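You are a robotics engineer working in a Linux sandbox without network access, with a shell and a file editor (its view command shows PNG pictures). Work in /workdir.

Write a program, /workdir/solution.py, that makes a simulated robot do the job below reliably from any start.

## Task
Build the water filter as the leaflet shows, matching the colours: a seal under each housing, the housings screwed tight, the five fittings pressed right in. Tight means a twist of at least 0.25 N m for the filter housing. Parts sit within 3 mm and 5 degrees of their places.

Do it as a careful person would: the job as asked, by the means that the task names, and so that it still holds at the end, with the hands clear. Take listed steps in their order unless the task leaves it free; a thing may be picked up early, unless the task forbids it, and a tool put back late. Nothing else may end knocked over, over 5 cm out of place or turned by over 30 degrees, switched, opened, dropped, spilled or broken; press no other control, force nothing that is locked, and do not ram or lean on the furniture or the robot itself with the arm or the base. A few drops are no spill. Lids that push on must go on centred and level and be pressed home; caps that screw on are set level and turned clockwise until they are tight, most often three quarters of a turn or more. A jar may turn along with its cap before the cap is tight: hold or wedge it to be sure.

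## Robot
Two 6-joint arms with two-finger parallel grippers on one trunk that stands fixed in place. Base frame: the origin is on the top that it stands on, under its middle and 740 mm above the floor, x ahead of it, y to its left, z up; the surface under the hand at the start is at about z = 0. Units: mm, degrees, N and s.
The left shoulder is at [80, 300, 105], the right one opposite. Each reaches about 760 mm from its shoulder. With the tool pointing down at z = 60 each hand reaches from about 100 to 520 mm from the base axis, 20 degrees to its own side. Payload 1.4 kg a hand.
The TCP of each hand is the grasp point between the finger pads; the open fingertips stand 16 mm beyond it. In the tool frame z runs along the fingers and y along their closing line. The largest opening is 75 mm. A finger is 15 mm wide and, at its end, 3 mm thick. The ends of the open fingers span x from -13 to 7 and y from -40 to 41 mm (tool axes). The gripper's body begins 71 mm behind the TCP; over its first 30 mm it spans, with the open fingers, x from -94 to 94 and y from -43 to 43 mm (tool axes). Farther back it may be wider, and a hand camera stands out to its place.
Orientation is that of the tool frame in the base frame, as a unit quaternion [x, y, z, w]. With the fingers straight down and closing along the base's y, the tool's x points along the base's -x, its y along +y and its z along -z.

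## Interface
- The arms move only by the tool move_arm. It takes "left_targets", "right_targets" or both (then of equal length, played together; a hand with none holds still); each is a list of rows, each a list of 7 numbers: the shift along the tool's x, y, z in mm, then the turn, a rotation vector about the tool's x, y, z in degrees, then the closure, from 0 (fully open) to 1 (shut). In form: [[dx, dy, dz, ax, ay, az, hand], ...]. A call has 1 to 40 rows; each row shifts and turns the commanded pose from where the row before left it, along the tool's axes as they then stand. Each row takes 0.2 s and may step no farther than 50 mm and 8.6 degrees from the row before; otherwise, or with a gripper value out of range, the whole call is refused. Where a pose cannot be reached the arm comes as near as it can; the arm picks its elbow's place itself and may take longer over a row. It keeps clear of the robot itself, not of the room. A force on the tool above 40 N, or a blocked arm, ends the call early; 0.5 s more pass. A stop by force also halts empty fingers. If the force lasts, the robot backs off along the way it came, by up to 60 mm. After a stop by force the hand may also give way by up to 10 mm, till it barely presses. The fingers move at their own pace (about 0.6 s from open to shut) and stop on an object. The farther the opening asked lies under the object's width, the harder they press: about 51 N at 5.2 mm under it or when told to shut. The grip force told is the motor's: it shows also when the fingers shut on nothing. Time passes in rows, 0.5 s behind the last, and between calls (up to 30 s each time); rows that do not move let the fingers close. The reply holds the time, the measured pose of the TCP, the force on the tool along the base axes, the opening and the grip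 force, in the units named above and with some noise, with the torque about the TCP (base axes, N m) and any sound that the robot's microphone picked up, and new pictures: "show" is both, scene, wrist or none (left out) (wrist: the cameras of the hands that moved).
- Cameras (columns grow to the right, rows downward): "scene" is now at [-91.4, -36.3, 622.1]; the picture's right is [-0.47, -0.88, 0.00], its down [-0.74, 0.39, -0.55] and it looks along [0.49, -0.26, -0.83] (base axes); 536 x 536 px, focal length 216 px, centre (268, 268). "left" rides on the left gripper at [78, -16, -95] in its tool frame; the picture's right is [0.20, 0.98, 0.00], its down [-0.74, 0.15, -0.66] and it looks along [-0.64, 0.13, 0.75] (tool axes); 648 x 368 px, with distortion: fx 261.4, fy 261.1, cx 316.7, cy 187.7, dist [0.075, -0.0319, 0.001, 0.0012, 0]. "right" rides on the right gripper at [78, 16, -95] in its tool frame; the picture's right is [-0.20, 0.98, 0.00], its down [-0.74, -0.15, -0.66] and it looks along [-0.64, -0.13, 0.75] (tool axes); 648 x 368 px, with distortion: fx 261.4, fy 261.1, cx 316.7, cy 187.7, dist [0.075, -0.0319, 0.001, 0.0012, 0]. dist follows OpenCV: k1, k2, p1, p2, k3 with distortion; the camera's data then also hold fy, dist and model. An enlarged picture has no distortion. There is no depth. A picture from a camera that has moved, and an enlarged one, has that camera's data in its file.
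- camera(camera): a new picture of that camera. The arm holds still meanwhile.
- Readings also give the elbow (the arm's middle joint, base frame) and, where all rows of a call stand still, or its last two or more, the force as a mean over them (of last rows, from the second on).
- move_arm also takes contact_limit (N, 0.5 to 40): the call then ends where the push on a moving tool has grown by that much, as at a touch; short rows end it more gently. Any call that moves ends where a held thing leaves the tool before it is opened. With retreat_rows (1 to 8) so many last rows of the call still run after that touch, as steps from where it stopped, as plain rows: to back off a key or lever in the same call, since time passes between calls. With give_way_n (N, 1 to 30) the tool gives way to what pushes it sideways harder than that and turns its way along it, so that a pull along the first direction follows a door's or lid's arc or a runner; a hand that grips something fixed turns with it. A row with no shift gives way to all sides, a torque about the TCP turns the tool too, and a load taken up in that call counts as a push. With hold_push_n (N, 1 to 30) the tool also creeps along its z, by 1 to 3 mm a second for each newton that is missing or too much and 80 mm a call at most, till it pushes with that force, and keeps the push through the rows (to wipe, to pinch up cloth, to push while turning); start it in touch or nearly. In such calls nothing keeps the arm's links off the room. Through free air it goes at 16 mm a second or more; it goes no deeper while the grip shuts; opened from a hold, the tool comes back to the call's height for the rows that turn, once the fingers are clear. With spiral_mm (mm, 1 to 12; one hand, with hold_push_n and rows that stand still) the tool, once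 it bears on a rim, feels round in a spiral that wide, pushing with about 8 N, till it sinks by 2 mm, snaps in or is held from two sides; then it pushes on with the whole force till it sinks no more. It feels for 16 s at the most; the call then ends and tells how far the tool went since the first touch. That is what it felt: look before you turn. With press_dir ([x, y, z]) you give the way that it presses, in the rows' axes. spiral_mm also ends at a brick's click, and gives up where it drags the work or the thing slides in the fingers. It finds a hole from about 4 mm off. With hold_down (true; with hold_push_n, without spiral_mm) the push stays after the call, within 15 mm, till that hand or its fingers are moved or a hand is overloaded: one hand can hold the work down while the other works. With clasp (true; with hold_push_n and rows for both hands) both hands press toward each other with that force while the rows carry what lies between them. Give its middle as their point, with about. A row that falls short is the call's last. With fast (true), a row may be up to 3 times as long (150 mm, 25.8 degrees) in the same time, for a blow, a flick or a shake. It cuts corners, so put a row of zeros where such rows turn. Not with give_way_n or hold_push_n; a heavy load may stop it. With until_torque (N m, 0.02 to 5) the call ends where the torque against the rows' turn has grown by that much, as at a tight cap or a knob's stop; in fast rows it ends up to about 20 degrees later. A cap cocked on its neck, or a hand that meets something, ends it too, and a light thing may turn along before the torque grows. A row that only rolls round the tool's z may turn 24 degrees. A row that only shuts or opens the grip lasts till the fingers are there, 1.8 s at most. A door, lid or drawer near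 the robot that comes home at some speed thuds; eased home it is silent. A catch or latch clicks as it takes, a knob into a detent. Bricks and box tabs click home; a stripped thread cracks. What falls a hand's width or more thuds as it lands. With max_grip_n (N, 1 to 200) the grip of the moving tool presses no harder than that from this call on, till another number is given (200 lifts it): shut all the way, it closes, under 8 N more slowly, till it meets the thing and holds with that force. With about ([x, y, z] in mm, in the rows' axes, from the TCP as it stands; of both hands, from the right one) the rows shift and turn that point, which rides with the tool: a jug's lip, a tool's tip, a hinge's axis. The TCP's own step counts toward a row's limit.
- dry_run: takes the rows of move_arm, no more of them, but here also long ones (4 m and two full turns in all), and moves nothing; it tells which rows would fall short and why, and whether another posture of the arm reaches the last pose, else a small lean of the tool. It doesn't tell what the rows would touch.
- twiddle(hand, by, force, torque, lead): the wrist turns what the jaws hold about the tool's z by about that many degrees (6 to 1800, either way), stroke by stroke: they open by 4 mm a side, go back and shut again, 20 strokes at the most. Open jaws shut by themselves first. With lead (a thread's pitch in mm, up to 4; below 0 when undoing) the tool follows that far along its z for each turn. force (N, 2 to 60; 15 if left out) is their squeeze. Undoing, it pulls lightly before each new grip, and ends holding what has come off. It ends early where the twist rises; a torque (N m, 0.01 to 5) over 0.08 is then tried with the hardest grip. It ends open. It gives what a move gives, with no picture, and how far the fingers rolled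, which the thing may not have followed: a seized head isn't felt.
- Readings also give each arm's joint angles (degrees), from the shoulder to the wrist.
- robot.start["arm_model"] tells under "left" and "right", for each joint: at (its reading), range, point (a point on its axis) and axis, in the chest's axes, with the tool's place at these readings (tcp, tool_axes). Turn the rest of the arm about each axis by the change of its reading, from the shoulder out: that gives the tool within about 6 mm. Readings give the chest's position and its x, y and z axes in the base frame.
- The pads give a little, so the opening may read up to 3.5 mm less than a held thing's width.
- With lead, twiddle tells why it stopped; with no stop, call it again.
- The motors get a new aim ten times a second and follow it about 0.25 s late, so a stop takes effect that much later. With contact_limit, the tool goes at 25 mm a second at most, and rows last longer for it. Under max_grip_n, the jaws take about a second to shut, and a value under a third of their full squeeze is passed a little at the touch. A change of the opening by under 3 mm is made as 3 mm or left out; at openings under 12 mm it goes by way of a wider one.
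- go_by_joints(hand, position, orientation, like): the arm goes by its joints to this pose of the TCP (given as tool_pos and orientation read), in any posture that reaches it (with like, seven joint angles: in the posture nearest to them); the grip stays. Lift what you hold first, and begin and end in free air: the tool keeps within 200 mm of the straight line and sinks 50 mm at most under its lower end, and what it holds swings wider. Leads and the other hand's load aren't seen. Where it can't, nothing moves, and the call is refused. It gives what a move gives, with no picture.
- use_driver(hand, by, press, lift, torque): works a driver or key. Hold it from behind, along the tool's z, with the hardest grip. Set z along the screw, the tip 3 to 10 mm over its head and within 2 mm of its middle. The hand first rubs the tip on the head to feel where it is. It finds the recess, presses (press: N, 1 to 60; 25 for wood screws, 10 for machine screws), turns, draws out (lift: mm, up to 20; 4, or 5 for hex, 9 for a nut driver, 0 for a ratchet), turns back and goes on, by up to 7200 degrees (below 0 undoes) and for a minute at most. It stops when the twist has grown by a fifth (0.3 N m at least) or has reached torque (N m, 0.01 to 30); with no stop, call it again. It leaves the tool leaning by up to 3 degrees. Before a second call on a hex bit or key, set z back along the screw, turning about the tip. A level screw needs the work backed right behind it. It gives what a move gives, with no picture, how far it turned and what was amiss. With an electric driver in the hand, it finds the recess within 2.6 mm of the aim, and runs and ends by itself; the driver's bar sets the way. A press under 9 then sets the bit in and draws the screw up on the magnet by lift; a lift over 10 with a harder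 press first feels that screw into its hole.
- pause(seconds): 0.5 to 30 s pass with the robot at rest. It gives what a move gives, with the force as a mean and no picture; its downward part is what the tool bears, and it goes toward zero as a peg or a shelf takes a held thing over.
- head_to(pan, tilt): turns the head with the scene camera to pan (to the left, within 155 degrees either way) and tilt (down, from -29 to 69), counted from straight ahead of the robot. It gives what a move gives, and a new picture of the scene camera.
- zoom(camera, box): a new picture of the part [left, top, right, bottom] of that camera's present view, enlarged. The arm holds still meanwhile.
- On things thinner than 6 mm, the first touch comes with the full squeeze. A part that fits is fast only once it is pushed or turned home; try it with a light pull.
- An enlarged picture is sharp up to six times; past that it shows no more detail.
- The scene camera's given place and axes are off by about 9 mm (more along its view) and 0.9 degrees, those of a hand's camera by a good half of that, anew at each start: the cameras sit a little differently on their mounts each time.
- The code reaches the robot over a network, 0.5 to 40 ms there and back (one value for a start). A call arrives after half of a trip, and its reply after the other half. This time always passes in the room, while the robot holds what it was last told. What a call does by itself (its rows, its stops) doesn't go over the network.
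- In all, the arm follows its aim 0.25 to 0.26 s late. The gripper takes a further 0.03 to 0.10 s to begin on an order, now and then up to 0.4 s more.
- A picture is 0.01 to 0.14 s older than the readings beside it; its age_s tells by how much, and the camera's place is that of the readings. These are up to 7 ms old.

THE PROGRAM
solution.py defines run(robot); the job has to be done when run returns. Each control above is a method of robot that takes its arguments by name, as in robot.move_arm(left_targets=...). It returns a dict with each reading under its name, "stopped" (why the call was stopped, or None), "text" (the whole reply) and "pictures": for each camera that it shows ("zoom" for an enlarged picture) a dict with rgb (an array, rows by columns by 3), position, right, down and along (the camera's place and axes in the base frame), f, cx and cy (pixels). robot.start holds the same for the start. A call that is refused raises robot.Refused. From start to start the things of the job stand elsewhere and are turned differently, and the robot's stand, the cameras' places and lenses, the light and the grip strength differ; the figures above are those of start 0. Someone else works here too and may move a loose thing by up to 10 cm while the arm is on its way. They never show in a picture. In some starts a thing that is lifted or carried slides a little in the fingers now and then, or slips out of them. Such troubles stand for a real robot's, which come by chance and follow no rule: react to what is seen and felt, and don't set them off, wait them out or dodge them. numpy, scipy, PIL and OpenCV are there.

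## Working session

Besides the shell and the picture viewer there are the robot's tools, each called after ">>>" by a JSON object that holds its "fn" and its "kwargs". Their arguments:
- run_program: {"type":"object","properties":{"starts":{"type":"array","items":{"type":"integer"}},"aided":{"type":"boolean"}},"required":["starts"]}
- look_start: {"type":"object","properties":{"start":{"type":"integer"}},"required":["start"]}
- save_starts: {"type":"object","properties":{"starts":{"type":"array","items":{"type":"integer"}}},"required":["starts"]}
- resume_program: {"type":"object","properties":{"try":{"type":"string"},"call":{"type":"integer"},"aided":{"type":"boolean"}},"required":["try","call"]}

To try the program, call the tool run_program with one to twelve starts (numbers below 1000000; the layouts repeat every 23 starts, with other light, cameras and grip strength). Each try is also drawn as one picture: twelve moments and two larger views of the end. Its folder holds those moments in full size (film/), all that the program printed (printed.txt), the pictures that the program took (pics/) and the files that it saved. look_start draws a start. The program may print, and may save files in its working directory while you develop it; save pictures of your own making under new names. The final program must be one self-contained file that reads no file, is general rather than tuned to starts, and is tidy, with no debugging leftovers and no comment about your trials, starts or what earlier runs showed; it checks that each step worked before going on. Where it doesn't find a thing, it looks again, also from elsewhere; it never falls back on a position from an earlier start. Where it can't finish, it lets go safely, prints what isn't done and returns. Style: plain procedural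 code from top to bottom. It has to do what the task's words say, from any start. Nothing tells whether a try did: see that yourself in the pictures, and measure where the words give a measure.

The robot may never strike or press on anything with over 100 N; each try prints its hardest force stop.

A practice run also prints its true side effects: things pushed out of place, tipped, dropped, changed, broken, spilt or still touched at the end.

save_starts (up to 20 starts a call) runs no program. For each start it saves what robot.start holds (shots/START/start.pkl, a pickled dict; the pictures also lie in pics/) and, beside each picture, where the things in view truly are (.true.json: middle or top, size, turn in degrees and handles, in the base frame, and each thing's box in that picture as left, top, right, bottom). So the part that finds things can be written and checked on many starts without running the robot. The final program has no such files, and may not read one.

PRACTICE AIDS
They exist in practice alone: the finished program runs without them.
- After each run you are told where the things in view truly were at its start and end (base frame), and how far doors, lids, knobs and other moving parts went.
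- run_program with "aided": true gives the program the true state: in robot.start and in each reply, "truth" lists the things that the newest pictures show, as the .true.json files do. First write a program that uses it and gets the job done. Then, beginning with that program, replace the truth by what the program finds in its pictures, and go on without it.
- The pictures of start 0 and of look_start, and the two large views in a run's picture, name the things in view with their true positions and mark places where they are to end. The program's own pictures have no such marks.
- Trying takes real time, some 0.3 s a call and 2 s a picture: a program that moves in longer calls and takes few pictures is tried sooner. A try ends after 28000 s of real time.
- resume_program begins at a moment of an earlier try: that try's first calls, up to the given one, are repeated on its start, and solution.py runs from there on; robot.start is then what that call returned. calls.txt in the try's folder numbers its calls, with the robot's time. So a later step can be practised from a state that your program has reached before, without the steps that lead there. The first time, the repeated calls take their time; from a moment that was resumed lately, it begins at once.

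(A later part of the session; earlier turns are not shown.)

```bash
cd /workdir; cat src/d_body.py src/e_paths.py src/f_motion.py
```

```text
# ---------------------------------------------------------------- the robot's body and what it must keep off

# The finger along the tool's z: where its sloping edge lies and how thick it is.
FINGER_Z = np.array([-62, -50, -40, -20, 0, 16.])
FINGER_BACK = np.array([-94, -92, -62, -38, -20, -7.5])
FINGER_THICK = np.array([27, 27, 22, 14, 8, 3.])


def finger_balls():
    balls = []
    for z in (14.5, 10, 4, -3, -11, -20, -31, -43, -53):
        r, back = np.interp(z, FINGER_Z, FINGER_THICK) / 2, np.interp(z, FINGER_Z, FINGER_BACK)
        count = int(np.ceil((7 - back - 2 * r) / max(1.7 * r, 6))) + 1
        balls += [(x, r, z, r) for x in np.linspace(back + r, 7 - r, count)]
    return np.array(balls)


FINGER = finger_balls()
PALM = np.array([(x, y, -73, 13) for x in (-83, -57, -30, -4) for y in (-32, 0, 32)]
                + [(-44, 0, z, 32) for z in (-105, -135, -166)]
                + [(-75, 0, -92, 19), (10, 5, -103, 8), (35, 9, -101, 8), (58, 13, -99, 8), (83, 17, -99, 18)])
ARM = ([(1, (0, 0, 0), 45)] + [(1, (0, 0, z), 39) for z in (55, 105, 155, 205)] + [(1, (0, 0, 264), 52), (2, (35, 0, 45), 52)]
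       + [(2, (x, 0, 60), 35) for x in (95, 145, 195)] + [(2, (245, 0, 60), 44), (3, (35, 0, 45), 36), (3, (74, 0, 60), 42)])
FIXTURES = [can(30, 0, 450, turn(1, -17 * DEG)), can(56, 0, 14), can(42, 0, 50)] + [
    solid for y in (-300, 300) for solid in (box((24, y - 100, 0), (96, y + 100, 8)), can(44, 0, 70, shift(60, y, 0)))]
# The hand and the fixtures as the robot reckons them when it keeps them apart by itself: balls, and rods with their radii.
GUARD = np.array([(x, side * y, z, r) for side in (1, -1) for x, y, z, r in (
    (-4, 40, 10, 13), (-2, 46, -41, 19), (-78, 49, -62, 23), (-72, 10, -87, 31), (-6, 56, -66, 15))]
    + [(-44, 0, -110, 35), (-42, 0, -172, 35), (85, 19, -110, 20)])
RODS = [(can(0, 0, 450, turn(1, -17 * DEG)), 42), (can(0, 0, 0), 65)] + [
    rod for y in (-300, 300) for rod in ((box((60, y - 73, 26), (60, y + 73, 26)), 41), (can(0, 0, 113, shift(60, y, 0)), 48))]


def hand_balls(hand, opening):
    """Balls (x, y, z, radius) that fill the hand, in the tool's frame; the fingers come first."""
    finger = FINGER + [0, opening / 2, 0, 0]
    return np.r_[finger, finger * [1, -1, 1, 1], PALM * [1, SIDE[hand], 1, 1]]


def body_balls(hand, q, balls):
    """Centres and radii of the given balls on the tool and of the arm's balls, for a stack of postures."""
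    F = frames(hand, q)
    arm = np.stack([F[link][..., :3, :] @ (*centre, 1) for link, centre, _ in ARM], -2)
    tool = balls[:, :3] @ np.swapaxes(F[6][..., :3, :3], -1, -2) + F[6][..., None, :3, 3]
    return np.concatenate([tool, arm], -2), np.r_[balls[:, 3], [r for _, _, r in ARM]]


def hand_faces(opening):
    """The hand as its own camera sees it, a little oversize, in the tool's frame."""
    faces = [block((-94, -50, -84), (11, 50, -61), 'black')[0]]
    for side in (1, -1):
        rings = np.array([[(9, -.8, z), (9, t + 2.5, z), (x - 2, t + 2.5, z), (x - 2, -.8, z), (9, -.8, z)]
                          for z, x, t in zip(FINGER_Z + [0, 0, 0, 0, 0, 3], FINGER_BACK, FINGER_THICK)])
        rings = np.r_[rings, 0 * rings[:1] + rings[-1].mean(0)] + [0, opening / 2, 0]
        faces.append(quads(rings * [1, side, 1], 'black')[0][:, ::side])
    return np.concatenate(faces)


def distance(solid, points):
    T, half = solid
    local = (points - T[:3, 3]) @ T[:3, :3]
    if len(half) == 1:
        return size(local) - half[0]
    if len(half) == 2:
        local = np.stack([size(local[..., :2]), local[..., 2]], -1)
    over = abs(local) - half
    return size(np.maximum(over, 0)) + np.minimum(over.max(-1), 0)


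def solids_of(kind, T):
    return [(T @ S, half) for S, half in SHAPES[kind]['solids']]


def cover(p, centres, radii, mask):
    """Marks in mask where balls lie in the picture."""
    ring = np.array([(np.cos(a), np.sin(a)) for a in np.arange(12) * np.pi / 6])
    for centre, r in zip(apply(inv(p['pose']), centres), radii):
        if centre[2] > r + 20:
            across = unit(np.cross(centre, (0, 1, 0)))
            rim = centre + 1.04 * r * ring @ np.array([across, np.cross(unit(centre), across)])
            cv2.fillConvexPoly(mask, np.clip(pixel(p, rim), -9000, 9000).astype(np.int32), 1)


def cover_solids(p, solids, margin, mask):
    a = np.arange(16) * np.pi / 8
    for T, half in solids:
        h = half + margin
        foot = h[0] * np.c_[np.cos(a), np.sin(a)] if len(h) == 2 else h[:2] * [(1, 1), (1, -1), (-1, 1), (-1, -1)]
        corners = apply(inv(p['pose']) @ T, [(x, y, z) for x, y in foot for z in (-h[-1], h[-1])])
        if corners[:, 2].min() > 20:
            cv2.fillConvexPoly(mask, cv2.convexHull(np.clip(pixel(p, corners), -9000, 9000).astype(np.int32)), 1)


# ---------------------------------------------------------------- keeping clear

CELL = 4.
CELLS = np.stack(np.meshgrid(np.arange(-100, 800, CELL), np.arange(-900, 800, CELL), 0, indexing='ij'), -1)[:, :, 0]
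SWEEP = np.array([400, 400, 350, 250, 200, 130])  # how far the hand goes for each radian of a joint
ROOMY = 26


def other_hand(hand):
    return 'left' if hand == 'right' else 'right'


def obstacles(hand, but=()):
    """The solids that this arm must keep off: the fixtures, the things on the table and the other, parked arm."""
    other = other_hand(hand)
    centres, radii = body_balls(other, PARK, np.r_[hand_balls(other, 75)[-len(PALM):], [(-15, 0, -25, 55)]])
    return (FIXTURES + solids_of('base', now.base) + [(shift(*c), np.array([r])) for c, r in zip(centres, radii)]
            + [solid for thing in now.things if thing.pose is not None and not any(thing is it for it in but)
               for solid in solids_of(thing.kind, thing.pose)])


def gaps(centres, radii, solids):
    """The gap from each ball to the room and the solids; gaps over ROOMY are not told apart."""
    points, r = centres.reshape(-1, 3), np.resize(radii, centres.shape[:-1]).ravel()
    x, y, z = points.T.copy()
    gap = np.minimum(y - now.wall, ROOMY + r)
    for top, lean, field in now.fields:
        i = np.clip((x - lean * z - CELLS[0, 0, 0]) / CELL + .5, 0, field.shape[0] - 1).astype(int)
        j = np.clip((y - CELLS[0, 0, 1]) / CELL + .5, 0, field.shape[1] - 1).astype(int)
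        gap = np.minimum(gap, np.sqrt(field[i, j] ** 2 + np.maximum(z - top, 0) ** 2))
    gap -= r
    low, high = (points - r[:, None]).min(0) - ROOMY, (points + r[:, None]).max(0) + ROOMY
    for T, half in solids:
        extent = abs(T[:3, :3]) @ half[[0, -2 % len(half), -1]]
        if (T[:3, 3] + extent > low).all() and (T[:3, 3] - extent < high).all():
            near = np.nonzero(abs(z - T[2, 3]) - r < extent[2] + ROOMY)[0]
            for k, along in enumerate((x, y)):
                near = near[abs(along[near] - T[k, 3]) - r[near] < extent[k] + ROOMY]
            gap[near] = np.minimum(gap[near], distance((T, half), points[near]) - r[near])
    return gap.reshape(centres.shape[:-1])


def leeway(hand, q):
    """How far postures are from those that the robot refuses because it would meet itself."""
    centres, radii = body_balls(hand, q - now.arms[hand].model[:6], GUARD * [1, SIDE[hand], 1, 1])
    own, upper = slice(len(GUARD)), slice(len(GUARD), len(GUARD) + 5)
    apart = size(centres[..., own, None, :] - centres[..., None, upper, :]) - radii[own, None] - radii[upper]
    gap = np.min([distance(rod, centres) - radius for rod, radius in RODS], 0) - radii
    return np.minimum(apart.min((-1, -2)), np.delete(gap, upper, -1).min(-1))


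def clearance(hand, q, balls, solids):
    """Three columns, for each posture: the gap at the fingertips, the gap elsewhere and the height above the table."""
    centres, radii = body_balls(hand, q, balls)
    keep = np.r_[:len(balls), len(balls) + 2:len(radii)]
    gap, tips = gaps(centres[:, keep], radii[keep], solids), np.r_[balls[:, 2] > -25, np.zeros(len(ARM) - 2, bool)]
    return np.c_[gap[:, tips].min(1), np.minimum(gap[:, ~tips].min(1), 1.5 * leeway(hand, q) - 6), (centres[..., 2] - radii)[:, keep].min(1)]


def between(a, b, step):
    return a + (b - a) * np.linspace(0, 1, 2 + int(size((b - a) * SWEEP) / step))[1:, None]


def way_out(hand, q, balls, solids):
    """Short steps that lead from the posture q back and up, out of a narrow place."""
    path, gap = [q], clearance(hand, q[None], balls, solids)[0, :2].min()
    while gap < ROOMY - 1 and len(path) < 9:
        here = forward(hand, path[-1])
        poses = raised(here, RNG.uniform(0, 9, 80)) @ twist(RNG.normal([0, 0, -5, 0, 0, 0], [4, 3, 5, .015, .04, .015], (80, 6)))
        steps, room = inverse(hand, poses)
        found = clearance(hand, steps, balls, solids).min(1)
        gain = found + (poses[:, :3, 3] - here[:3, 3]) @ (UP - here[:3, 2]) / 8 + np.minimum(room, 8 * DEG) / DEG
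        gain[(room < DEG) | (found < gap - 1)] = -np.inf
        if np.isinf(gain.max()):
            break
        path.append(steps[gain.argmax()])
        gap = found[gain.argmax()]
    return path


def route(hand, start, goal, balls, solids):
    """Postures that lead from start to goal, high and well clear except near the two ends; None if there is no way."""
    leaving, arriving = way_out(hand, start, balls, solids), way_out(hand, goal, balls, solids)
    ends = start, goal = np.array([leaving[-1], arriving[-1]])
    at_ends = clearance(hand, ends, balls, solids)
    for wanted, slope in (((25, 25, 115), (.12, .12, .35)), ((18, 18, 50), (.06, .06, .15)), ((8, 10, 20), (.02, .02, .05))):
        def free(q):
            away = size((q[:, None] - ends) * SWEEP)[..., None]
            need = np.minimum(wanted, (at_ends - 2 + away * slope).min(1))
            reachable = inverse(hand, forward(hand, q))
            return ((clearance(hand, q, balls, solids) >= need).all(1) & (size(reachable[0] - q) < .01)
                    & (reachable[1] > np.minimum(3 * DEG, away.min((1, 2)) / 2000)))

        share = np.clip(RNG.uniform(-.6, 1.6, (260, 1)), 0, 1)
        nodes, lift = start + share * (goal - start), RNG.random((260, 1))
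        nodes += lift * ((PARK - nodes) * [0, 1, 1, 1, .3, 0] + RNG.normal(0, .3, nodes.shape) * RNG.random((260, 1)))
        nodes = np.r_[ends, nodes[free(nodes)]]
        lengths, checked = size((nodes[:, None] - nodes) * SWEEP) + 25, set()
        doubt = np.maximum(150 - clearance(hand, nodes, balls, solids)[:, 2], 0) / 2
        for _ in range(200):
            cost, before = dijkstra(lengths + doubt, indices=1, return_predecessors=True)
            if np.isinf(cost[0]):
                break
            chain = [0]
            while chain[-1] != 1:
                chain.append(before[chain[-1]])
            for a, b in zip(chain, chain[1:]):
                if (a, b) not in checked and not free(between(nodes[a], nodes[b], 14)).all():
                    lengths[a, b] = lengths[b, a] = np.inf
                    doubt[[a, b]] += 80
                    break
                checked.add((a, b))
            else:
                return np.array(leaving[1:] + list(nodes[chain[1:-1]]) + arriving[::-1])
    return None


def viewpoints(hand, spot, near, far, steep, gap):
    """Postures from which the hand's camera sees a spot from above, between two distances, with a gap all round."""
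    count = 6000
    around, tilt = RNG.uniform(0, 2 * np.pi, count), np.arccos(RNG.uniform(np.cos(steep), 1, count))
    camera = (shift(*spot) @ turn(2, around) @ turn(1, np.pi - tilt) @ shift(0, 0, -RNG.uniform(near, far, count))
              @ turn(2, RNG.uniform(0, 2 * np.pi, count)) @ turn(0, RNG.uniform(-.25, -.08, count)))
    q, room = inverse(hand, camera @ inv(now.arms[hand].eye))
    q = q[room > 8 * DEG][:400]
    if len(q):
        balls = carried(hand) + [0, 0, 0, max(gap - 20, 0)]
        q = q[clearance(hand, q, balls, obstacles(hand)).min(1) > min(gap, 20)]
    return q


# ---------------------------------------------------------------- moving the soft arms

FRICTION = np.radians([.3, .6, .5, .65, .45, .4])  # how far each joint stays behind its aim
STIFFNESS = np.array([80, 80, 80, 10, 10, 10.])  # N m for each radian
# How the true joints differ from their readings: offset, bending under load and play; then the camera's own error.
MODEL = np.r_[np.zeros(6), np.radians([0, .06, .08, .45, .7, .7, -.1, -.05, 0, 0, -.04, -.04]), np.zeros(6)]
MODEL_SPREAD = np.r_[np.radians([2] * 6 + [.01, .08, .1, .3, .3, .4] + [.08] * 6), 3, 3, 3, np.radians([.4] * 3)]


def pose_of(reply, hand):
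    T = shift(*reply[hand + '_tool_pos'])
    T[:3, :3] = Rotation.from_quat(reply[hand + '_orientation']).as_matrix()
    return T


def misreading(hand, q, way, model):
    return model[..., :6] + model[..., 6:12] * gravity_load(hand, q) + model[..., 12:18] * way


def spring(hand, q, point):
    """How far each joint's aim has to lie beyond q for each newton of downward push at a point."""
    return -jacobian(hand, q, point)[..., 2] / STIFFNESS


def take_readings(reply):
    for hand, arm in now.arms.items():
        if hand + '_tool_pos' in reply:
            read = inverse(hand, pose_of(reply, hand))[0]
            arm.went = np.where(abs(read - arm.read) > .2 * DEG, arm.way, arm.went)
            arm.read, arm.q = read, read + misreading(hand, read, arm.went, arm.model)
            arm.tool, arm.opening = forward(hand, arm.q), reply[hand + '_opening']
            arm.force, arm.torque = np.array(reply[hand + '_ft_force']), np.array(reply[hand + '_wrist_torque'])


def order(name, **args):
    reply = getattr(now.robot, name)(**args)
    now.log.append((name, args, {k: v for k, v in reply.items() if k != 'pictures'}))  #dbg
    take_readings(reply)
    return reply


def wake(robot):
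    vars(now).update(robot=robot, arms={}, things=[], hints=[], fields=[], seats=[], wall=-900, stale=False)
    now.log, now.notes = [], []  #dbg
    for hand in SIDE:
        T = pose_of(robot.start, hand)
        pictures = robot.start['pictures']
        raw = pictures[hand] if hand in pictures else robot.camera(camera=hand)['pictures'][hand]
        q, eye = inverse(hand, T)[0], inv(T) @ camera_pose(raw)
        now.arms[hand] = SimpleNamespace(read=q, aim=q, sag=np.zeros(6), way=np.zeros(6), went=np.zeros(6), closure=0.,
                                         model=MODEL, told_eye=eye, eye=eye, held=None, in_hand=None, lost=False)
    take_readings(robot.start)


def rows_for(hand, aims, pace):
    """Rows that take the commanded pose through the aims, about pace mm at a time, starting and ending gently."""
    fine = [now.arms[hand].aim]
    for aim in aims:
        fine += list(between(fine[-1], aim, pace))
    fine = np.array(fine)
    steps = np.unique(np.r_[np.arange(len(fine)), np.array([.35, len(fine) - 1.35])[:2 * (pace > 15)]])
    poses = forward(hand, np.stack([np.interp(steps, np.arange(len(fine)), joint) for joint in fine.T], -1))
    rows = []
    for a, b in zip(poses, poses[1:]):
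        step = untwist(inv(a) @ b)
        count = int(max(size(step[:3]) / 48, size(step[3:]) / (8.3 * DEG))) + 1
        for k in range(count):
            rows.append([*step[:3] @ twist(step * k / count)[:3, :3] / count, *step[3:] / DEG / count])
    return rows


def send(hand, rows, **options):
    """Plays rows and gives the reply. After a stop the commanded poses are no longer known and are taken from the readings."""
    closure = now.arms[hand].closure
    for k in range(0, len(rows), 40):
        reply = order('move_arm', **{hand + '_targets': [[*map(float, row), closure] for row in rows[k:k + 40]]}, **options)
        print('STOP', len(now.log), reply['text'][-400:-150] if not reply['stopped'] else '', now.arms[hand].force, now.arms[hand].aim / DEG, (now.arms[hand].aim - now.arms[hand].read) / DEG) if reply['stopped'] or 'out of reach' in reply['text'] else 0  #dbg
        if reply['stopped']:
            for arm in now.arms.values():
                arm.aim, arm.lost = arm.read, True
            require(False, f"the {hand} arm was {reply['stopped'].split(';')[0]}")
        if 'out of reach' in reply['text']:
            now.arms[hand].aim, now.arms[hand].lost = now.arms[hand].read, True
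            resync(hand)
            require(False, f'the {hand} arm could not reach a place')
    return reply


def resync(hand):
    """Gives the arm, in free air, a commanded pose that is known exactly."""
    arm = now.arms[hand]
    T = forward(hand, arm.read)
    try:
        order('go_by_joints', hand=hand, position=T[:3, 3].tolist(), orientation=Rotation.from_matrix(T[:3, :3]).as_quat().tolist())
    except now.robot.Refused:
        return
    arm.aim, arm.sag, arm.lost = inverse(hand, T)[0], np.zeros(6), False


def drive(hand, postures, pace=40, press=0, still=1, **options):
    """Takes the true arm through the postures, with its sag and friction allowed for, pushing down with press newtons."""
    arm, aims = now.arms[hand], []
    point = (0, 0, 12) if arm.held is None else arm.in_hand[:3, 3]
    for before, q, force in zip([arm.q, *postures], postures, np.broadcast_to(press, len(postures))):
        arm.way = np.where(abs(q - before) > .12 * DEG, np.sign(q - before), arm.way)
        push = force * spring(hand, q, apply(forward(hand, q), point))
        aim = q - misreading(hand, q, arm.way, arm.model) + arm.sag + FRICTION * arm.way + push
        aims.append(np.clip(aim, LOW - DEG, HIGH + DEG))
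    rows = rows_for(hand, aims, pace) + [[0] * 6] * still
    arm.aim = aims[-1]
    return send(hand, rows, **options)


def short_of(hand, goal):
    return size(now.arms[hand].tool[:3, 3] - goal[:3, 3])


def learn_sag(hand, q, gain):
    """Adds what the arm is short of q to its allowance for sag; False where it is held up by something."""
    arm = now.arms[hand]
    free = short_of(hand, forward(hand, q)) < 9 and size(arm.force) < 9
    if free:
        arm.sag = np.clip(arm.sag + gain * (q - arm.q), -1.2 * DEG, 1.2 * DEG)
    return free


def pinpoint(hand, goal, onward, point, tolerance):
    """Brings a point of the tool closely to its place, with each joint last moving as it will on the way onward."""
    arm = now.arms[hand]
    q, further = inverse(hand, np.array([goal, onward]))[0]
    way = np.where(abs(further - q) > .15 * DEG, np.sign(further - q), np.where(arm.way, arm.way, 1))
    run_up = q - way * np.radians([.8, .8, .8, 1.2, 1.2, 1.2]) - (further - q) * 6 / size(onward[:3, 3] - goal[:3, 3])
    for _ in range(4):
        drive(hand, [run_up, (run_up + q) / 2, q], 9, still=2)
        miss = size((apply(arm.tool, point) - apply(goal, point)) * [1, 1, .4])
        if not learn_sag(hand, q, .7) or miss < tolerance:
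            break


def line(hand, goal):
    """The postures along a straight move of the tool."""
    start = now.arms[hand].tool
    move = untwist(inv(start) @ goal)
    count = int(max(size(move[:3]), size(move[3:]) * 200) / 6) + 1
    q, room = inverse(hand, start @ twist(np.linspace(0, 1, count + 1)[1:, None] * move))
    require(room.min() > -4 * DEG, 'a place is out of reach')
    return q


def carried(hand):
    """The balls of the hand as it is now, with points on what it holds."""
    arm = now.arms[hand]
    balls = hand_balls(hand, max(arm.opening, 75 * (1 - arm.closure)))
    if arm.held is None:
        return balls
    points = apply(arm.in_hand, SHAPES[arm.held.kind]['dots'])
    return np.r_[balls, np.c_[points, np.ones(len(points))]]


def grip(hand, opening, force=200):
    now.arms[hand].closure = float(np.clip(1 - opening / 75, 0, 1))
    send(hand, [[0] * 6], max_grip_n=force)


def withdraw(hand):
    """Goes gently back and up till the hand is in free air."""
    arm = now.arms[hand]
    path = way_out(hand, arm.q, carried(hand), obstacles(hand))
    if len(path) > 1:
        drive(hand, path[1:], 12)
    if arm.lost:
        resync(hand)


def travel(hand, goal, opening=None):
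    """Goes to a posture round all obstacles, with the other arm parked; the fingers change their opening once they are clear."""
    arm = now.arms[hand]
    if goal is not PARK:
        park(other_hand(hand))
    reopen = opening is not None and abs(opening - 75 * (1 - arm.closure)) > 2
    if arm.lost or reopen:
        withdraw(hand)
    if reopen:
        grip(hand, opening)
    arm.sag = arm.sag / 2
    path = route(hand, arm.q, goal, carried(hand), obstacles(hand))
    require(path is not None, 'there is no clear way')
    drive(hand, path)
    arm.lost = short_of(hand, forward(hand, goal)) > 14
    print('  travel', len(now.log), f'{short_of(hand, forward(hand, goal)):.1f}', arm.force) if short_of(hand, forward(hand, goal)) > 7 else 0  #dbg
    require(not arm.lost, f'the {hand} hand did not get to its place')


def park(hand):
    if size(now.arms[hand].q - PARK) > .15:
        travel(hand, PARK)


def look(hand):
    """A picture from the hand's camera, with the fingers entered as hiding what lies behind them."""
    arm = now.arms[hand]
    raw = order('camera', camera=hand)['pictures'][hand]
    p = picture(raw)
    p['pose'] = arm.tool @ arm.eye
    faces = apply(inv(arm.eye), hand_faces(arm.opening))
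    p['screens'].append(screen(p, faces))
    for uv in pixel(p, faces[faces[..., 2].min(1) > 5]):
        cv2.fillConvexPoly(p['known'], np.round(uv).astype(np.int32), 1)
    p['known'] &= p['label'] == COLOURS.index('black')
    now.notes.append(('look', hand, len(now.log), p['pose'], arm.eye, arm.opening, arm.held and arm.held.kind, arm.in_hand, dict(raw, rgb=0)))  #dbg
    return p
```

```bash
cd /workdir; cat src/i_grasps.py src/j_search.py src/k_handling.py
```

```text
# ---------------------------------------------------------------- choosing how to hold a thing

SPINS = turn(2, np.arange(24) * 15 * DEG)
LIFT = 25
RELAY_COST = 4
TIGHTEST = np.array([-4, -2, -9, 3])  # the least gaps, and room at the joints, that are considered at all


def own_gap(kind, tools, balls):
    centres = balls[:, :3] @ np.swapaxes(tools[..., :3, :3], -1, -2) + tools[..., None, :3, 3]
    return np.min([(distance(solid, centres) - balls[:, 3]).min(-1) for solid in SHAPES[kind]['solids']], 0)


def ways_off(kind, G, width, opening, cost):
    """A grip with each way in which the hand can come off the thing: straight back, or sideways if that is shorter."""
    found, steps = [], np.arange(20, 105, 5)[:, None]
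    for way in ((0, 0, -1), (-.94, 0, -.34), (.94, 0, -.34)):
        clear = own_gap(kind, G @ shift(*(steps * way).T), hand_balls('right', width / 2)) > 3
        far = steps[clear.argmax() if clear.any() else -1] + 8
        if not found or far < size(found[0].back) - 10 and own_gap(kind, G @ shift(*far * way / 2), hand_balls('right', opening)) > 3:
            found.append(SimpleNamespace(tool=G, width=width, opening=opening, cost=cost + .5 * bool(found), back=far * way, odd=False))
        if size(found[0].back) < 55:
            break
    return found


def all_grasps(kind, grips):
    """The grips in which the open hand is clear of the thing and only the fingertips touch it when they close."""
    def fits(G, width, opening):
        backs = hand_balls('right', width)
        return own_gap(kind, G, hand_balls('right', min(opening + 3, 75))) > 3.5 and own_gap(kind, G, backs[backs[:, 2] < -15]) > -1

    return np.array([grasp for G, width, opening, cost in grips if kind == 'seal' or fits(G, width, opening)
                     for grasp in ways_off(kind, G, width, opening, cost)])


GRASPS = {kind: all_grasps(kind, m['grips']) for kind, m in SHAPES.items() if m['grips']}


def hands():
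    return [hand for hand, arm in now.arms.items() if arm.usable]


def lowest(tools, balls):
    return (tools[..., 2, :3] @ balls[:, :3].T + tools[..., 2, 3:] - balls[:, 3]).min(-1)


def rate(hand, tools, backs, balls, rise, solids, slack=0):
    """What it costs to have the tool at these poses, to rise from there and to back off; inf where it cannot.

    With slack, poses that fail by less than that many mm or degrees get a cost too.
    """
    cost, ok = np.full(len(tools), np.inf), np.nonzero(lowest(tools, balls) > .5)[0]
    if len(ok):
        ok = ok[inverse(hand, tools[ok])[1] > (3 - slack) * DEG]
    if not len(ok):
        return cost
    tools, backs = tools[ok], backs[ok]
    poses = [tools] + [tools @ shift(*backs.T * part) for part in (1, .5) if backs.any()]
    q, room = inverse(hand, np.stack(poses + [raised(tools, rise / part) for part in (1, 2) if rise > 50 * (part - 1)]))
    gap = np.c_[np.full((len(ok), 3), 99.), room.min(0) / DEG]
    for postures in q:
        left = (gap > TIGHTEST - slack).all(1)
        if left.any():
            gap[left, :3] = np.minimum(gap[left, :3], clearance(hand, postures[left], balls, solids))
    view = np.arcsin(tools[:, 2, :3] @ unit(now.arms[hand].eye[:3, 3])) / DEG
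    tips, rest, _, room = gap.T
    short = np.c_[(9 - tips) / 4, (1 - tips) * 1.5, (18 - rest) / 5, 4 - rest, (14 - room) / 8, 4 - room, (36 - view) / 20]
    cost[ok] = np.where((gap > TIGHTEST - slack).all(1), (np.maximum(short, 0) ** 2).sum(1), np.inf)
    return cost


def rate_holds(hand, thing, poses, grasps, rise, spare=99):
    """The cost of holding a thing at each of the poses by each of the grasps (the last axis)."""
    cost, solids = np.full(poses.shape[:-2] + (len(grasps),), np.inf), obstacles(hand, [thing])
    openings = np.array([min(grasp.width + spare, grasp.opening) for grasp in grasps])
    for opening in np.unique(openings):
        some, balls = np.nonzero(openings == opening)[0], hand_balls(hand, opening)
        tools = poses[..., None, :, :] @ np.array([grasps[k].tool for k in some])
        backs = np.resize([grasps[k].back for k in some], tools.shape[:-2] + (3,))
        balls = balls[balls[:, 2] < -8] if thing.kind == 'seal' else balls
        cost[..., some] = rate(hand, tools.reshape(-1, 4, 4), backs.reshape(-1, 3), balls, rise, solids).reshape(tools.shape[:-2])
    return cost


def spun(kind, poses):
    """The poses, each turned about the thing's axis in all the ways that make no difference."""
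    return poses[..., None, :, :] @ (SPINS if SHAPES[kind]['round'] else SPINS[:1])


def rate_picks(hand, thing, poses, grasps):
    return rate_holds(hand, thing, spun(thing.kind, poses), grasps, LIFT) + [grasp.cost for grasp in grasps]


def rate_pushes(hand, poses, grasps, force=36):
    """The cost of pushing on a thing at each of the poses by each of the grasps; over 20 where the arm would refuse."""
    q = inverse(hand, poses[..., None, :, :] @ np.array([grasp.tool for grasp in grasps]))[0]
    beyond = force * spring(hand, q, poses[..., None, :3, 3])
    refused = (leeway(hand, q + beyond) < 8) | (inverse(hand, forward(hand, q + beyond))[1] < 0)
    return (size(beyond[..., 3:]) / (14 * DEG)) ** 2 + 20 * refused


def rate_seats(hand, thing, seat, grasps):
    """The cost of each spin (rows) and grasp at the seat; a thing that is not round has to be turned right afterwards."""
    m, poses = SHAPES[thing.kind], raised(now.base @ seat.pose, seat.short) @ SPINS
    cost = rate_holds(hand, thing, poses, grasps, seat.rise - seat.short, 9)
    if thing.kind in SOCKETS:
        cost += np.minimum(rate_pushes(hand, poses, grasps) / 2, 3) + rate_pushes(hand, poses, grasps, seat.push)
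    if not m['round']:
        top = m['dots'][m['dots'][:, 2] > 24]
        gap = gaps(np.swapaxes(poses[:, :3, :3] @ top.T, 1, 2) + poses[:, None, :3, 3], np.ones(len(top)), obstacles(hand, [thing]))
        angle = abs(untwist(SPINS)[:, 5])
        cost += np.where(gap.min(1) > 6, 2.5 * (angle > 0) + angle, np.inf)[:, None]
    return cost


def cheapest(cost, count):
    order = np.argsort(cost)[:count]
    return order[np.isfinite(cost[order])]


def straddled(m, local, margin):
    """The leftmost and rightmost of a thing's points that lie between the fingers, taken as larger by a margin."""
    points = m['fine'] @ np.swapaxes(local[:, :3, :3], 1, 2) + local[:, None, :3, 3]
    x, y, z = np.moveaxis(points, -1, 0)
    inside = (x < 7 + margin) & (x > np.interp(z, FINGER_Z, FINGER_BACK) - margin) & (z < 16 + margin)
    weights = [np.exp(np.where(inside, side * y, -99) / .7) for side in (-1, 1)]
    return [(weight[..., None] * points).sum(1) / weight.sum(1)[:, None] for weight in weights]


def odd_grasps(hand, thing):
    """Grasps at any angle, on any part of a fitting, that get it out of a narrow place; found by trying and improving."""
    m, solids, back = SHAPES[thing.kind], obstacles(hand, [thing]), np.array([0, 0, -40])
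    reach = np.array([16, 16, 6, np.pi, 40 * DEG, 65 * DEG, 5, 4])
    tries = RNG.uniform(-1, 1, (6000, 8)) * reach
    for spread in (.16, .12, .08, .06, .04, .03, .02, 0):
        yaw, roll, pitch, spare, aside = tries[:, 3:].T
        tools = (shift(*(apply(thing.pose, m['anchor']) + tries[:, :3]).T) @ turn(2, yaw) @ turn(0, roll)
                 @ turn(1, np.pi + pitch) @ shift(0, 0, -11))
        left, right = (end[:, 1] for end in straddled(m, inv(tools) @ thing.pose, 2))
        tools, openings = tools @ shift(0, (left + right) / 2 + aside, 0), np.clip((right - left + 14 + spare) // 3 * 3, 15, 75)
        cost = np.zeros(len(tries))
        for opening in np.unique(openings):
            some, balls = openings == opening, hand_balls(hand, opening)
            tools[some] = raised(tools[some], np.maximum(1 - lowest(tools[some], balls), 0))
            cost[some] = rate(hand, tools[some], np.resize(back, (some.sum(), 3)), balls, LIFT, solids, 400 * max(spread - .03, 0))
        (left, right), (one, other) = (straddled(m, inv(tools) @ thing.pose, margin) for margin in (2, -3))
        width, own = other[:, 1] - one[:, 1], 4
        for fault in (np.maximum(6 - openings / 2 - left[:, 1], 0) / 2, np.maximum(6 - openings / 2 + right[:, 1], 0) / 2,
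                      (right[:, 1] - left[:, 1] - width) / 1.5, size((other - one)[:, ::2]) / np.maximum(width, .1) / .2,
                      (one + other)[:, 1] / 6, np.maximum(8 - width, 0)):
            own = own + fault ** 2
        best = cheapest(cost + own, 24)
        if not len(best):
            return []
        tries = np.r_[tries[best], tries[best].repeat(25, 0) + RNG.normal(0, spread, (25 * len(best), 8)) * [20, 20, 12, 2, 1, 1.5, 10, 8]]
    return [SimpleNamespace(tool=inv(thing.pose) @ tools[k], width=width[k], opening=openings[k], cost=own[k], back=back, odd=True)
            for k in best[:4]]


def free_places(thing, rest, count):
    """Poses in which a thing can rest like this on the table, with room all round."""
    m, poses = SHAPES[thing.kind], turn(2, RNG.uniform(0, 2 * np.pi, 12 * count)) @ rest
    poses[:, :2, 3] += RNG.uniform((110, -560), (560, 240), (12 * count, 2)) - poses[:, :2, :3] @ m['centre']
    dots = np.swapaxes(poses[:, :3, :3] @ m['dots'].T, 1, 2) + poses[:, None, :3, 3]
    return poses[gaps(dots, np.full(len(m['dots']), 6.), obstacles('right', [thing])).min(1) > ROOMY - 1][:count]


def plan_relay(thing, seat, options, enough, rests):
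    """Of options (hand, grasps, their costs): the best way to lay a thing down where it can be taken to its seat."""
    grasps, best = GRASPS[thing.kind], None
    seats = {hand: rate_seats(hand, thing, seat, grasps).min(0) for hand in hands()}
    for batch in range(12):
        rest = rests[batch % len(rests)]
        above = [lowest(spun(thing.kind, rest) @ grasp.tool, hand_balls('right', grasp.opening)).max() > .5 for grasp in grasps]
        places = free_places(thing, rest, 70)
        there = [rate_holds(hand, thing, spun(thing.kind, raised(places, 2)), held, LIFT, 9) + cost for hand, held, cost in options]
        ok = cheapest(np.min([cost.min((1, 2)) for cost in there], 0), 40)
        onward = np.full(len(ok), 40.) + abs(places[ok, 1, 3] - now.base[1, 3]) / 50
        for hand, at_seat in seats.items():
            some = cheapest(np.where(above, at_seat + [grasp.cost for grasp in grasps] + 2 * RNG.random(len(grasps)), np.inf), 16)
            if len(some) and len(ok):
                cost = rate_picks(hand, thing, places[ok], grasps[some]) + at_seat[some]
                onward = np.minimum(onward, cost.min((1, 2)))
        for (hand, held, _), cost in zip(options, there):
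            total = cost[ok] + onward[:, None, None] + RELAY_COST + 3 * (thing.kind in SOCKETS and rest[2, 2] > .9)
            if total.min(initial=np.inf) < (best.cost if best else np.inf):
                k, spin, g = np.unravel_index(total.argmin(), total.shape)
                best = SimpleNamespace(cost=total.min(), thing=thing, hand=hand, grasp=held[g], place=spun(thing.kind, places[ok[k]])[spin])
        if best and batch and best.cost < enough + min(cost.min() for cost in seats.values()) + batch / 2:
            break
    return best


def plan_fetch(things, seat):
    """The best thing, hand and grasp for a seat, going there at once or by way of a place on the table."""
    grasps, plans, options = GRASPS[things[0].kind], [], {}
    seats = {hand: rate_seats(hand, things[0], seat, grasps).min(0) for hand in hands()}
    for k, thing in enumerate(things):
        picks = {hand: rate_picks(hand, thing, thing.pose, grasps).min(0) + thing.trouble[hand] for hand in hands()}
        cramped = thing.kind in SOCKETS and thing.kind != 'spout' and min(cost.min() for cost in picks.values()) > 9
        for hand, cost in picks.items():
            plans += [SimpleNamespace(cost=(cost + seats[hand])[g], thing=thing, hand=hand, grasp=grasps[g], place=None)
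                      for g in cheapest(cost + seats[hand], 1)]
            some = np.r_[grasps[cheapest(cost + RNG.random(len(cost)), 14)], odd_grasps(hand, thing) if cramped else []]
            if len(some):
                options.setdefault(k, []).append((hand, some, rate_picks(hand, thing, thing.pose, some).min(0) + thing.trouble[hand]))
    for k, choice in options.items():
        least = min(cost.min() for _, _, cost in choice) + RELAY_COST + 2
        if all(plan.cost > least + min(cost.min() for cost in seats.values()) for plan in plans):
            plans += filter(None, [plan_relay(things[k], seat, choice, least, SHAPES[things[k].kind]['rests'][:2])])
    return min(plans, key=lambda plan: plan.cost, default=None)


# ---------------------------------------------------------------- finding things again

def sight_held(hand, p):
    """Finds the held thing in its hand's picture, where it may have slid, and tells whether it is still there."""
    arm = now.arms[hand]
    kind, view = arm.held.kind, inv(arm.eye)
    m, small = SHAPES[kind], kind in SOCKETS
    spread = (3, 3, 2, 8, 8, 8) if kind == 'seal' else (2, 1, 2, 1.5, 1.5, 2) if small else (3, 1, 3, 2, 6, 2)
    prior = belief(arm.in_hand, m['centre'], spread, m['round'] or kind == 'spout')
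    fits = [track(m, view @ arm.in_hand, p, [6, 4, 2.5, 1.5, 1][small:], prior)]
    if fits[0][1] < (.36 if small else .55):
        for slide in RNG.normal(0, [5, 0, 5, 0, 12 * DEG, 0], (12, 6)):
            swing = turn(2, RNG.normal(0, 20 * DEG) * (kind == 'spout'))
            T, score, _ = track(m, view @ twist(slide / (1 + (kind == 'spout'))) @ arm.in_hand @ swing, p, [5, 3, 2, 1], prior, view @ arm.in_hand)
            fits.append((T, score - (.2 if small else .08)))
    T, score = max(fits, key=lambda fit: fit[1])[:2]
    print('  held', len(now.log), f'{score:.2f}', untwist(arm.eye @ T @ inv(arm.in_hand))[:3], f'{angle_between((arm.eye @ T)[:3, 2], arm.in_hand[:3, 2]) / DEG:.1f}', arm.opening)  #dbg
    now.notes.append(('fit', len(now.log), kind, T, score))  #dbg
    if arm.opening > 3 and score > .28:
        arm.in_hand = arm.eye @ T
    return arm.opening > 3


def move_base(T):
    for thing in now.things:
        if thing.seat:
            thing.pose = T @ inv(now.base) @ thing.pose
    now.base = T


def forget(thing, spot):
    now.things = [it for it in now.things if it is not thing]
    now.hints.append((thing.kind, spot, 110))
    now.stale = True


def review(p, but=None):
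    """Notices tall loose things that are no longer where they were."""
    for thing in things_of('housing', *NECKS):
        if thing is not but and not thing.seat and thing.pose is not None:
            shown, share = agreement(p, thing.kind, thing.pose)
            print('  review', len(now.log), thing.kind, middle(thing), f'{shown:.2f} {share:.2f}') if shown > .6 and share < .45 else 0  #dbg
            if shown > .6 and share < .2:
                forget(thing, middle(thing))


def observe(hand, but=None):
    """A hand picture with all that is known entered in it, but for one thing; 'base' is the base's pose as it shows it."""
    arm, p = now.arms[hand], look(hand)
    if arm.held:
        p['held'] = sight_held(hand, p)
        account_for(p, arm.held.kind, arm.tool @ arm.in_hand)
    for thing in now.things:
        if thing is not but and thing.pose is not None:
            account_for(p, thing.kind, thing.pose)
    T, score, info = sight_base(p, 1)
    p['base'], p['base seen'] = p['pose'] @ T if score > .35 else now.base, score > .35
    moved = untwist(inv(now.base) @ p['base'])
    trusty = score > .5 and size(arm.force) < 7 and size(p['base'][:3, 3] - p['pose'][:3, 3]) < 330
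    if trusty and (size(moved[:2]) > 4 or abs(moved[5]) > 1.5 * DEG):
        print('  BASE MOVED', len(now.log), f'{score:.2f}', moved * [1, 1, 1, 57, 57, 57])  #dbg
        move_base(levelled(p['base']))
    account_for(p, 'base', p['base'])
    p['base score'] = score  #dbg
    review(p, but)
    return p


def resight(p, thing):
    """Finds a loose thing again in a picture, where it was or near there; tells whether it did."""
    def merit(score, T):
        return score + .3 * (agreement(p, kind, T)[1] - .5)

    kind = thing.kind
    score, T = settle(kind, thing.pose, p, [10, 6, 4, 2.5, 1.5, 1], (20, 20, 1.5, 2, 2, 90))
    score = merit(score, T) - .2 * (kind == 'spout')
    for fits in candidates(kind, p, middle(thing), 130):
        for other, S in fits:
            apart = size(apply(S, SHAPES[kind]['centre']) - middle(thing))
            if other > .25 and (apart < 40 or score < .4) and merit(other, S) - .05 > score and plausible(kind, S, thing):
                score, T = merit(other, S) - .05, S
        if score > SURE + .1:
            break
    print('  seen', len(now.log), kind, f'{score:.2f} {agreement(p, kind, T)[1]:.2f}', apply(T, SHAPES[kind]['centre']), apply(T, SHAPES[kind]['centre']) - middle(thing), T[:3, 2])  #dbg
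    now.notes.append(('fit', len(now.log), kind, inv(p['pose']) @ T, score))  #dbg
    if score > .4:
        thing.pose = T
    else:
        forget(thing, middle(thing))
    return score > .4


def overview(p):
    """Enters the robot and all that is known into a scene picture."""
    p['pose'] = now.scene['pose']
    mask_robot(p)
    account_for(p, 'base', now.base)
    for thing in now.things:
        account_for(p, thing.kind, thing.pose)
    return p


def rescan():
    """Parks the arms and goes over the table again with the scene camera."""
    for hand in SIDE:
        park(hand)
    find_things(overview(mosaic()), now.base[:3, 3], 520)
    now.stale = False


def in_sight(camera, spots, tops):
    """How well a hand's camera at this pose shows each of the spots, given the heights of what stands on the table."""
    x, y, z = apply(inv(camera), spots).T
    shown = (abs(x) < z) & (y > -.6 * z) & (y < .25 * z)
    for height in (20, 28, 45, 70, 100, 135):
        point = spots + (camera[:3, 3] - spots) * (height - spots[:, 2:]) / (camera[2, 3] - spots[:, 2:])
        i, j = np.clip((point - CELLS[0, 0])[:, :2] / CELL + .5, 0, np.array(tops.shape) - 1).astype(int).T
        shown &= tops[i, j] < height
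    return shown * np.clip((480 - size(spots - camera[:3, 3])) / 240, 0, 1)


def search(views):
    """Looks for the missing things with the hands' cameras, where they are likeliest to be."""
    tops, solids = np.zeros(CELLS.shape[:2]), obstacles('right')
    for height in (4, 20, 28, 45, 70, 100, 135):
        tops[np.min([distance(solid, CELLS + [0, 0, height]) for solid in solids], 0) < 0] = height
    x, y = CELLS[..., 0], CELLS[..., 1]
    spaced = (x % 20 == 0) & (y % 20 == 0) & (x > 20) & (y > now.wall) & (y < 300) & (now.fields[0][2] > 0) & (tops < 40)
    spots = CELLS[spaced] + (tops[spaced, None] + 8) * UP
    usual, left = (.06 + now.unseen[spaced] + (now.fields[1][2][spaced] < 9)) * (tops[spaced] == 0) + .02, np.ones(len(spots))
    for _ in range(views):
        if not missing():
            break
        hope = left * (usual + sum(np.exp(-(size(spots - spot) / radius) ** 2) * 3000 / radius ** 1.7
                                   for kind, spot, radius in now.hints if kind in missing()))
        options = [(hand, q, in_sight(forward(hand, q) @ now.arms[hand].eye, spots, tops))
                   for spot in RNG.choice(spots, 5, p=hope / hope.sum()) for hand in hands()
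                   for q in viewpoints(hand, spot, 170, 340, 55 * DEG, 45)[:25]]
        if options:
            hand, q, shown = max(options, key=lambda option: option[2] @ hope)
            left *= 1 - .85 * shown
            print('  search', len(now.log), hand, missing(), (shown * hope) @ spots / (shown @ hope), f'{shown @ hope:.0f} of {hope.sum():.0f}')  #dbg
            if attempt(travel, hand, q):
                find_things(observe(hand), forward(hand, q)[:3, 3], 420)
    now.hints = [hint for hint in now.hints if hint[0] in missing()]
    map_room(now.scene)


# ---------------------------------------------------------------- picking things up and laying them down

GRIP_FORCE = {'seal': 14, 'yellow': 30, 'black': 30, 'orange': 30, 'housing': 40}


def reach(plan):
    """Brings the open hand in front of the thing and looks at it from there; gives the tool's pose for the grip, if that still suits."""
    hand, thing, grasp = plan.hand, plan.thing, plan.grasp
    cost = rate_picks(hand, thing, thing.pose, [grasp])[:, 0]
    tool = spun(thing.kind, thing.pose)[cost.argmin()] @ grasp.tool
    travel(hand, inverse(hand, tool @ shift(*grasp.back))[0], grasp.opening)
    if not resight(observe(hand, thing), thing) or now.stale:
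        return None
    tools = spun(thing.kind, thing.pose) @ grasp.tool
    change = untwist(inv(tool) @ tools)
    again = rate_picks(hand, thing, thing.pose, [grasp])[:, 0]
    again[(size(change[:, :3]) > 12) | (size(change[:, 3:]) > 20 * DEG)] = np.inf
    return tools[again.argmin()] if again.min() < 1.3 * cost.min() + 4 else None


def pick(plan, tool):
    """Grips the thing, lifts it and checks that it came along."""
    hand, thing, grasp = plan.hand, plan.thing, plan.grasp
    arm = now.arms[hand]
    thing.trouble[hand] += 2
    pinpoint(hand, tool @ shift(*grasp.back * .8), tool, (0, 0, 0), 1.5)
    drive(hand, line(hand, tool), 8, still=2)
    if short_of(hand, tool) > 2.8 and learn_sag(hand, inverse(hand, tool)[0], .6):
        drive(hand, line(hand, tool), 8, still=2)
    print('  at', len(now.log), (inv(tool) @ arm.tool)[:3, 3], arm.force)  #dbg
    if short_of(hand, tool) > 7:
        print(f'Something is in the way to the {thing.kind}')
    else:
        if thing.kind == 'seal':
            drive(hand, line(hand, raised(tool, -2.5)), 5, press=3.5, still=2)
        grip(hand, 0, GRIP_FORCE.get(thing.kind, 55))
    print('  grip', len(now.log), arm.opening, grasp.width, (inv(tool) @ arm.tool)[:3, 3], arm.force)  #dbg
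    if arm.closure < 1 or arm.opening < 3 or abs(arm.opening - grasp.width) > 7 and not grasp.odd:
        grip(hand, grasp.opening)
        drive(hand, line(hand, tool @ shift(*grasp.back)), 12)
        require(False, f'the fingers missed the {thing.kind}')
    in_hand = twist(untwist(inv(arm.tool) @ tool) * [1, 0, 1, 0, 1, 0]) @ inv(grasp.tool)
    arm.held, arm.in_hand, arm.grasp, arm.doubts = thing, in_hand, grasp, 2 * grasp.odd
    source, thing.pose = thing.pose, None
    drive(hand, line(hand, raised(tool, LIFT)), 10)
    p = observe(hand)
    if not p['held']:
        arm.held, thing.pose = None, source
        resight(observe(hand, thing), thing)
        require(False, f'the {thing.kind} did not come along')
    thing.trouble[hand] -= 2


def check_hold(hand, p):
    """Notices a thing that has left the fingers."""
    arm = now.arms[hand]
    thing = arm.held
    if not p['held']:
        forget(thing, arm.tool[:3, 3] * [1, 1, 0])
        arm.held = None
        require(False, f'the {thing.kind} has slipped out')


def present_grasp(hand):
    arm = now.arms[hand]
    return SimpleNamespace(**dict(vars(arm.grasp), tool=inv(arm.in_hand), width=max(arm.opening, 4.7)))


def let_go(hand):
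    """Opens the fingers and backs off."""
    arm = now.arms[hand]
    thing = arm.held
    thing.pose, arm.held = arm.tool @ arm.in_hand, None
    grip(hand, min(max(arm.opening + 11, 16), 75))
    drive(hand, line(hand, arm.tool @ shift(*arm.grasp.back)), 10)
    return thing


def lay_down(hand, seat):
    """Lays the held thing where it can be gripped anew for its seat; failing that, as it hangs from the fingers."""
    arm = now.arms[hand]
    m, options = SHAPES[arm.held.kind], [(hand, [present_grasp(hand)], np.zeros(1))]
    down = turn(1, np.pi)
    hanging = raised(down, 3 - lowest(down, carried(hand) + [0, 0, 0, 1])) @ arm.in_hand
    plan = (plan_relay(arm.held, seat, options, RELAY_COST + 2, m['rests'][:2])
            or plan_relay(arm.held, seat, options, 50, [hanging]))
    require(plan, f'there is no room to lay the {arm.held.kind} down')
    print('  LAY', len(now.log), f'{plan.cost:.1f}', plan.place[:3, 3], plan.place[:3, 2])  #dbg
    travel(hand, inverse(hand, raised(plan.place, LIFT) @ inv(arm.in_hand))[0])
    check_hold(hand, observe(hand))
    tool = plan.place @ inv(arm.in_hand)
    drive(hand, line(hand, raised(tool, -1.5 - np.clip(lowest(tool, carried(hand)), -8, 8))), 7, still=2)
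    thing = let_go(hand)
    thing.pose = plan.place
    resight(observe(hand, thing), thing)


def fetch(kind, seat):
    """Picks up a loose thing of this kind, the one that is easiest to bring to the seat; gives the plan for it."""
    for _ in range(6):
        review(overview(picture(order('camera', camera='scene')['pictures']['scene'])))
        if now.stale:
            rescan()
            search(3)
        if all(thing.seat for thing in things_of(kind)):
            search(12)
        loose = [thing for thing in things_of(kind) if not thing.seat]
        require(loose, f'no {kind} is to be found')
        plan = plan_fetch(loose, seat)
        require(plan, f'the {kind} cannot be reached')
        print('PLAN', len(now.log), kind, f'{plan.cost:.1f}', plan.hand, middle(plan.thing), 'relay' * (plan.place is not None), 'odd' * plan.grasp.odd, inv(plan.grasp.tool)[:3, 2], inv(plan.grasp.tool)[:3, 3], plan.grasp.back)  #dbg
        tool = reach(plan)
        if tool is not None:
            pick(plan, tool)
            return plan
    require(False, f'the {kind} does not keep still')
```

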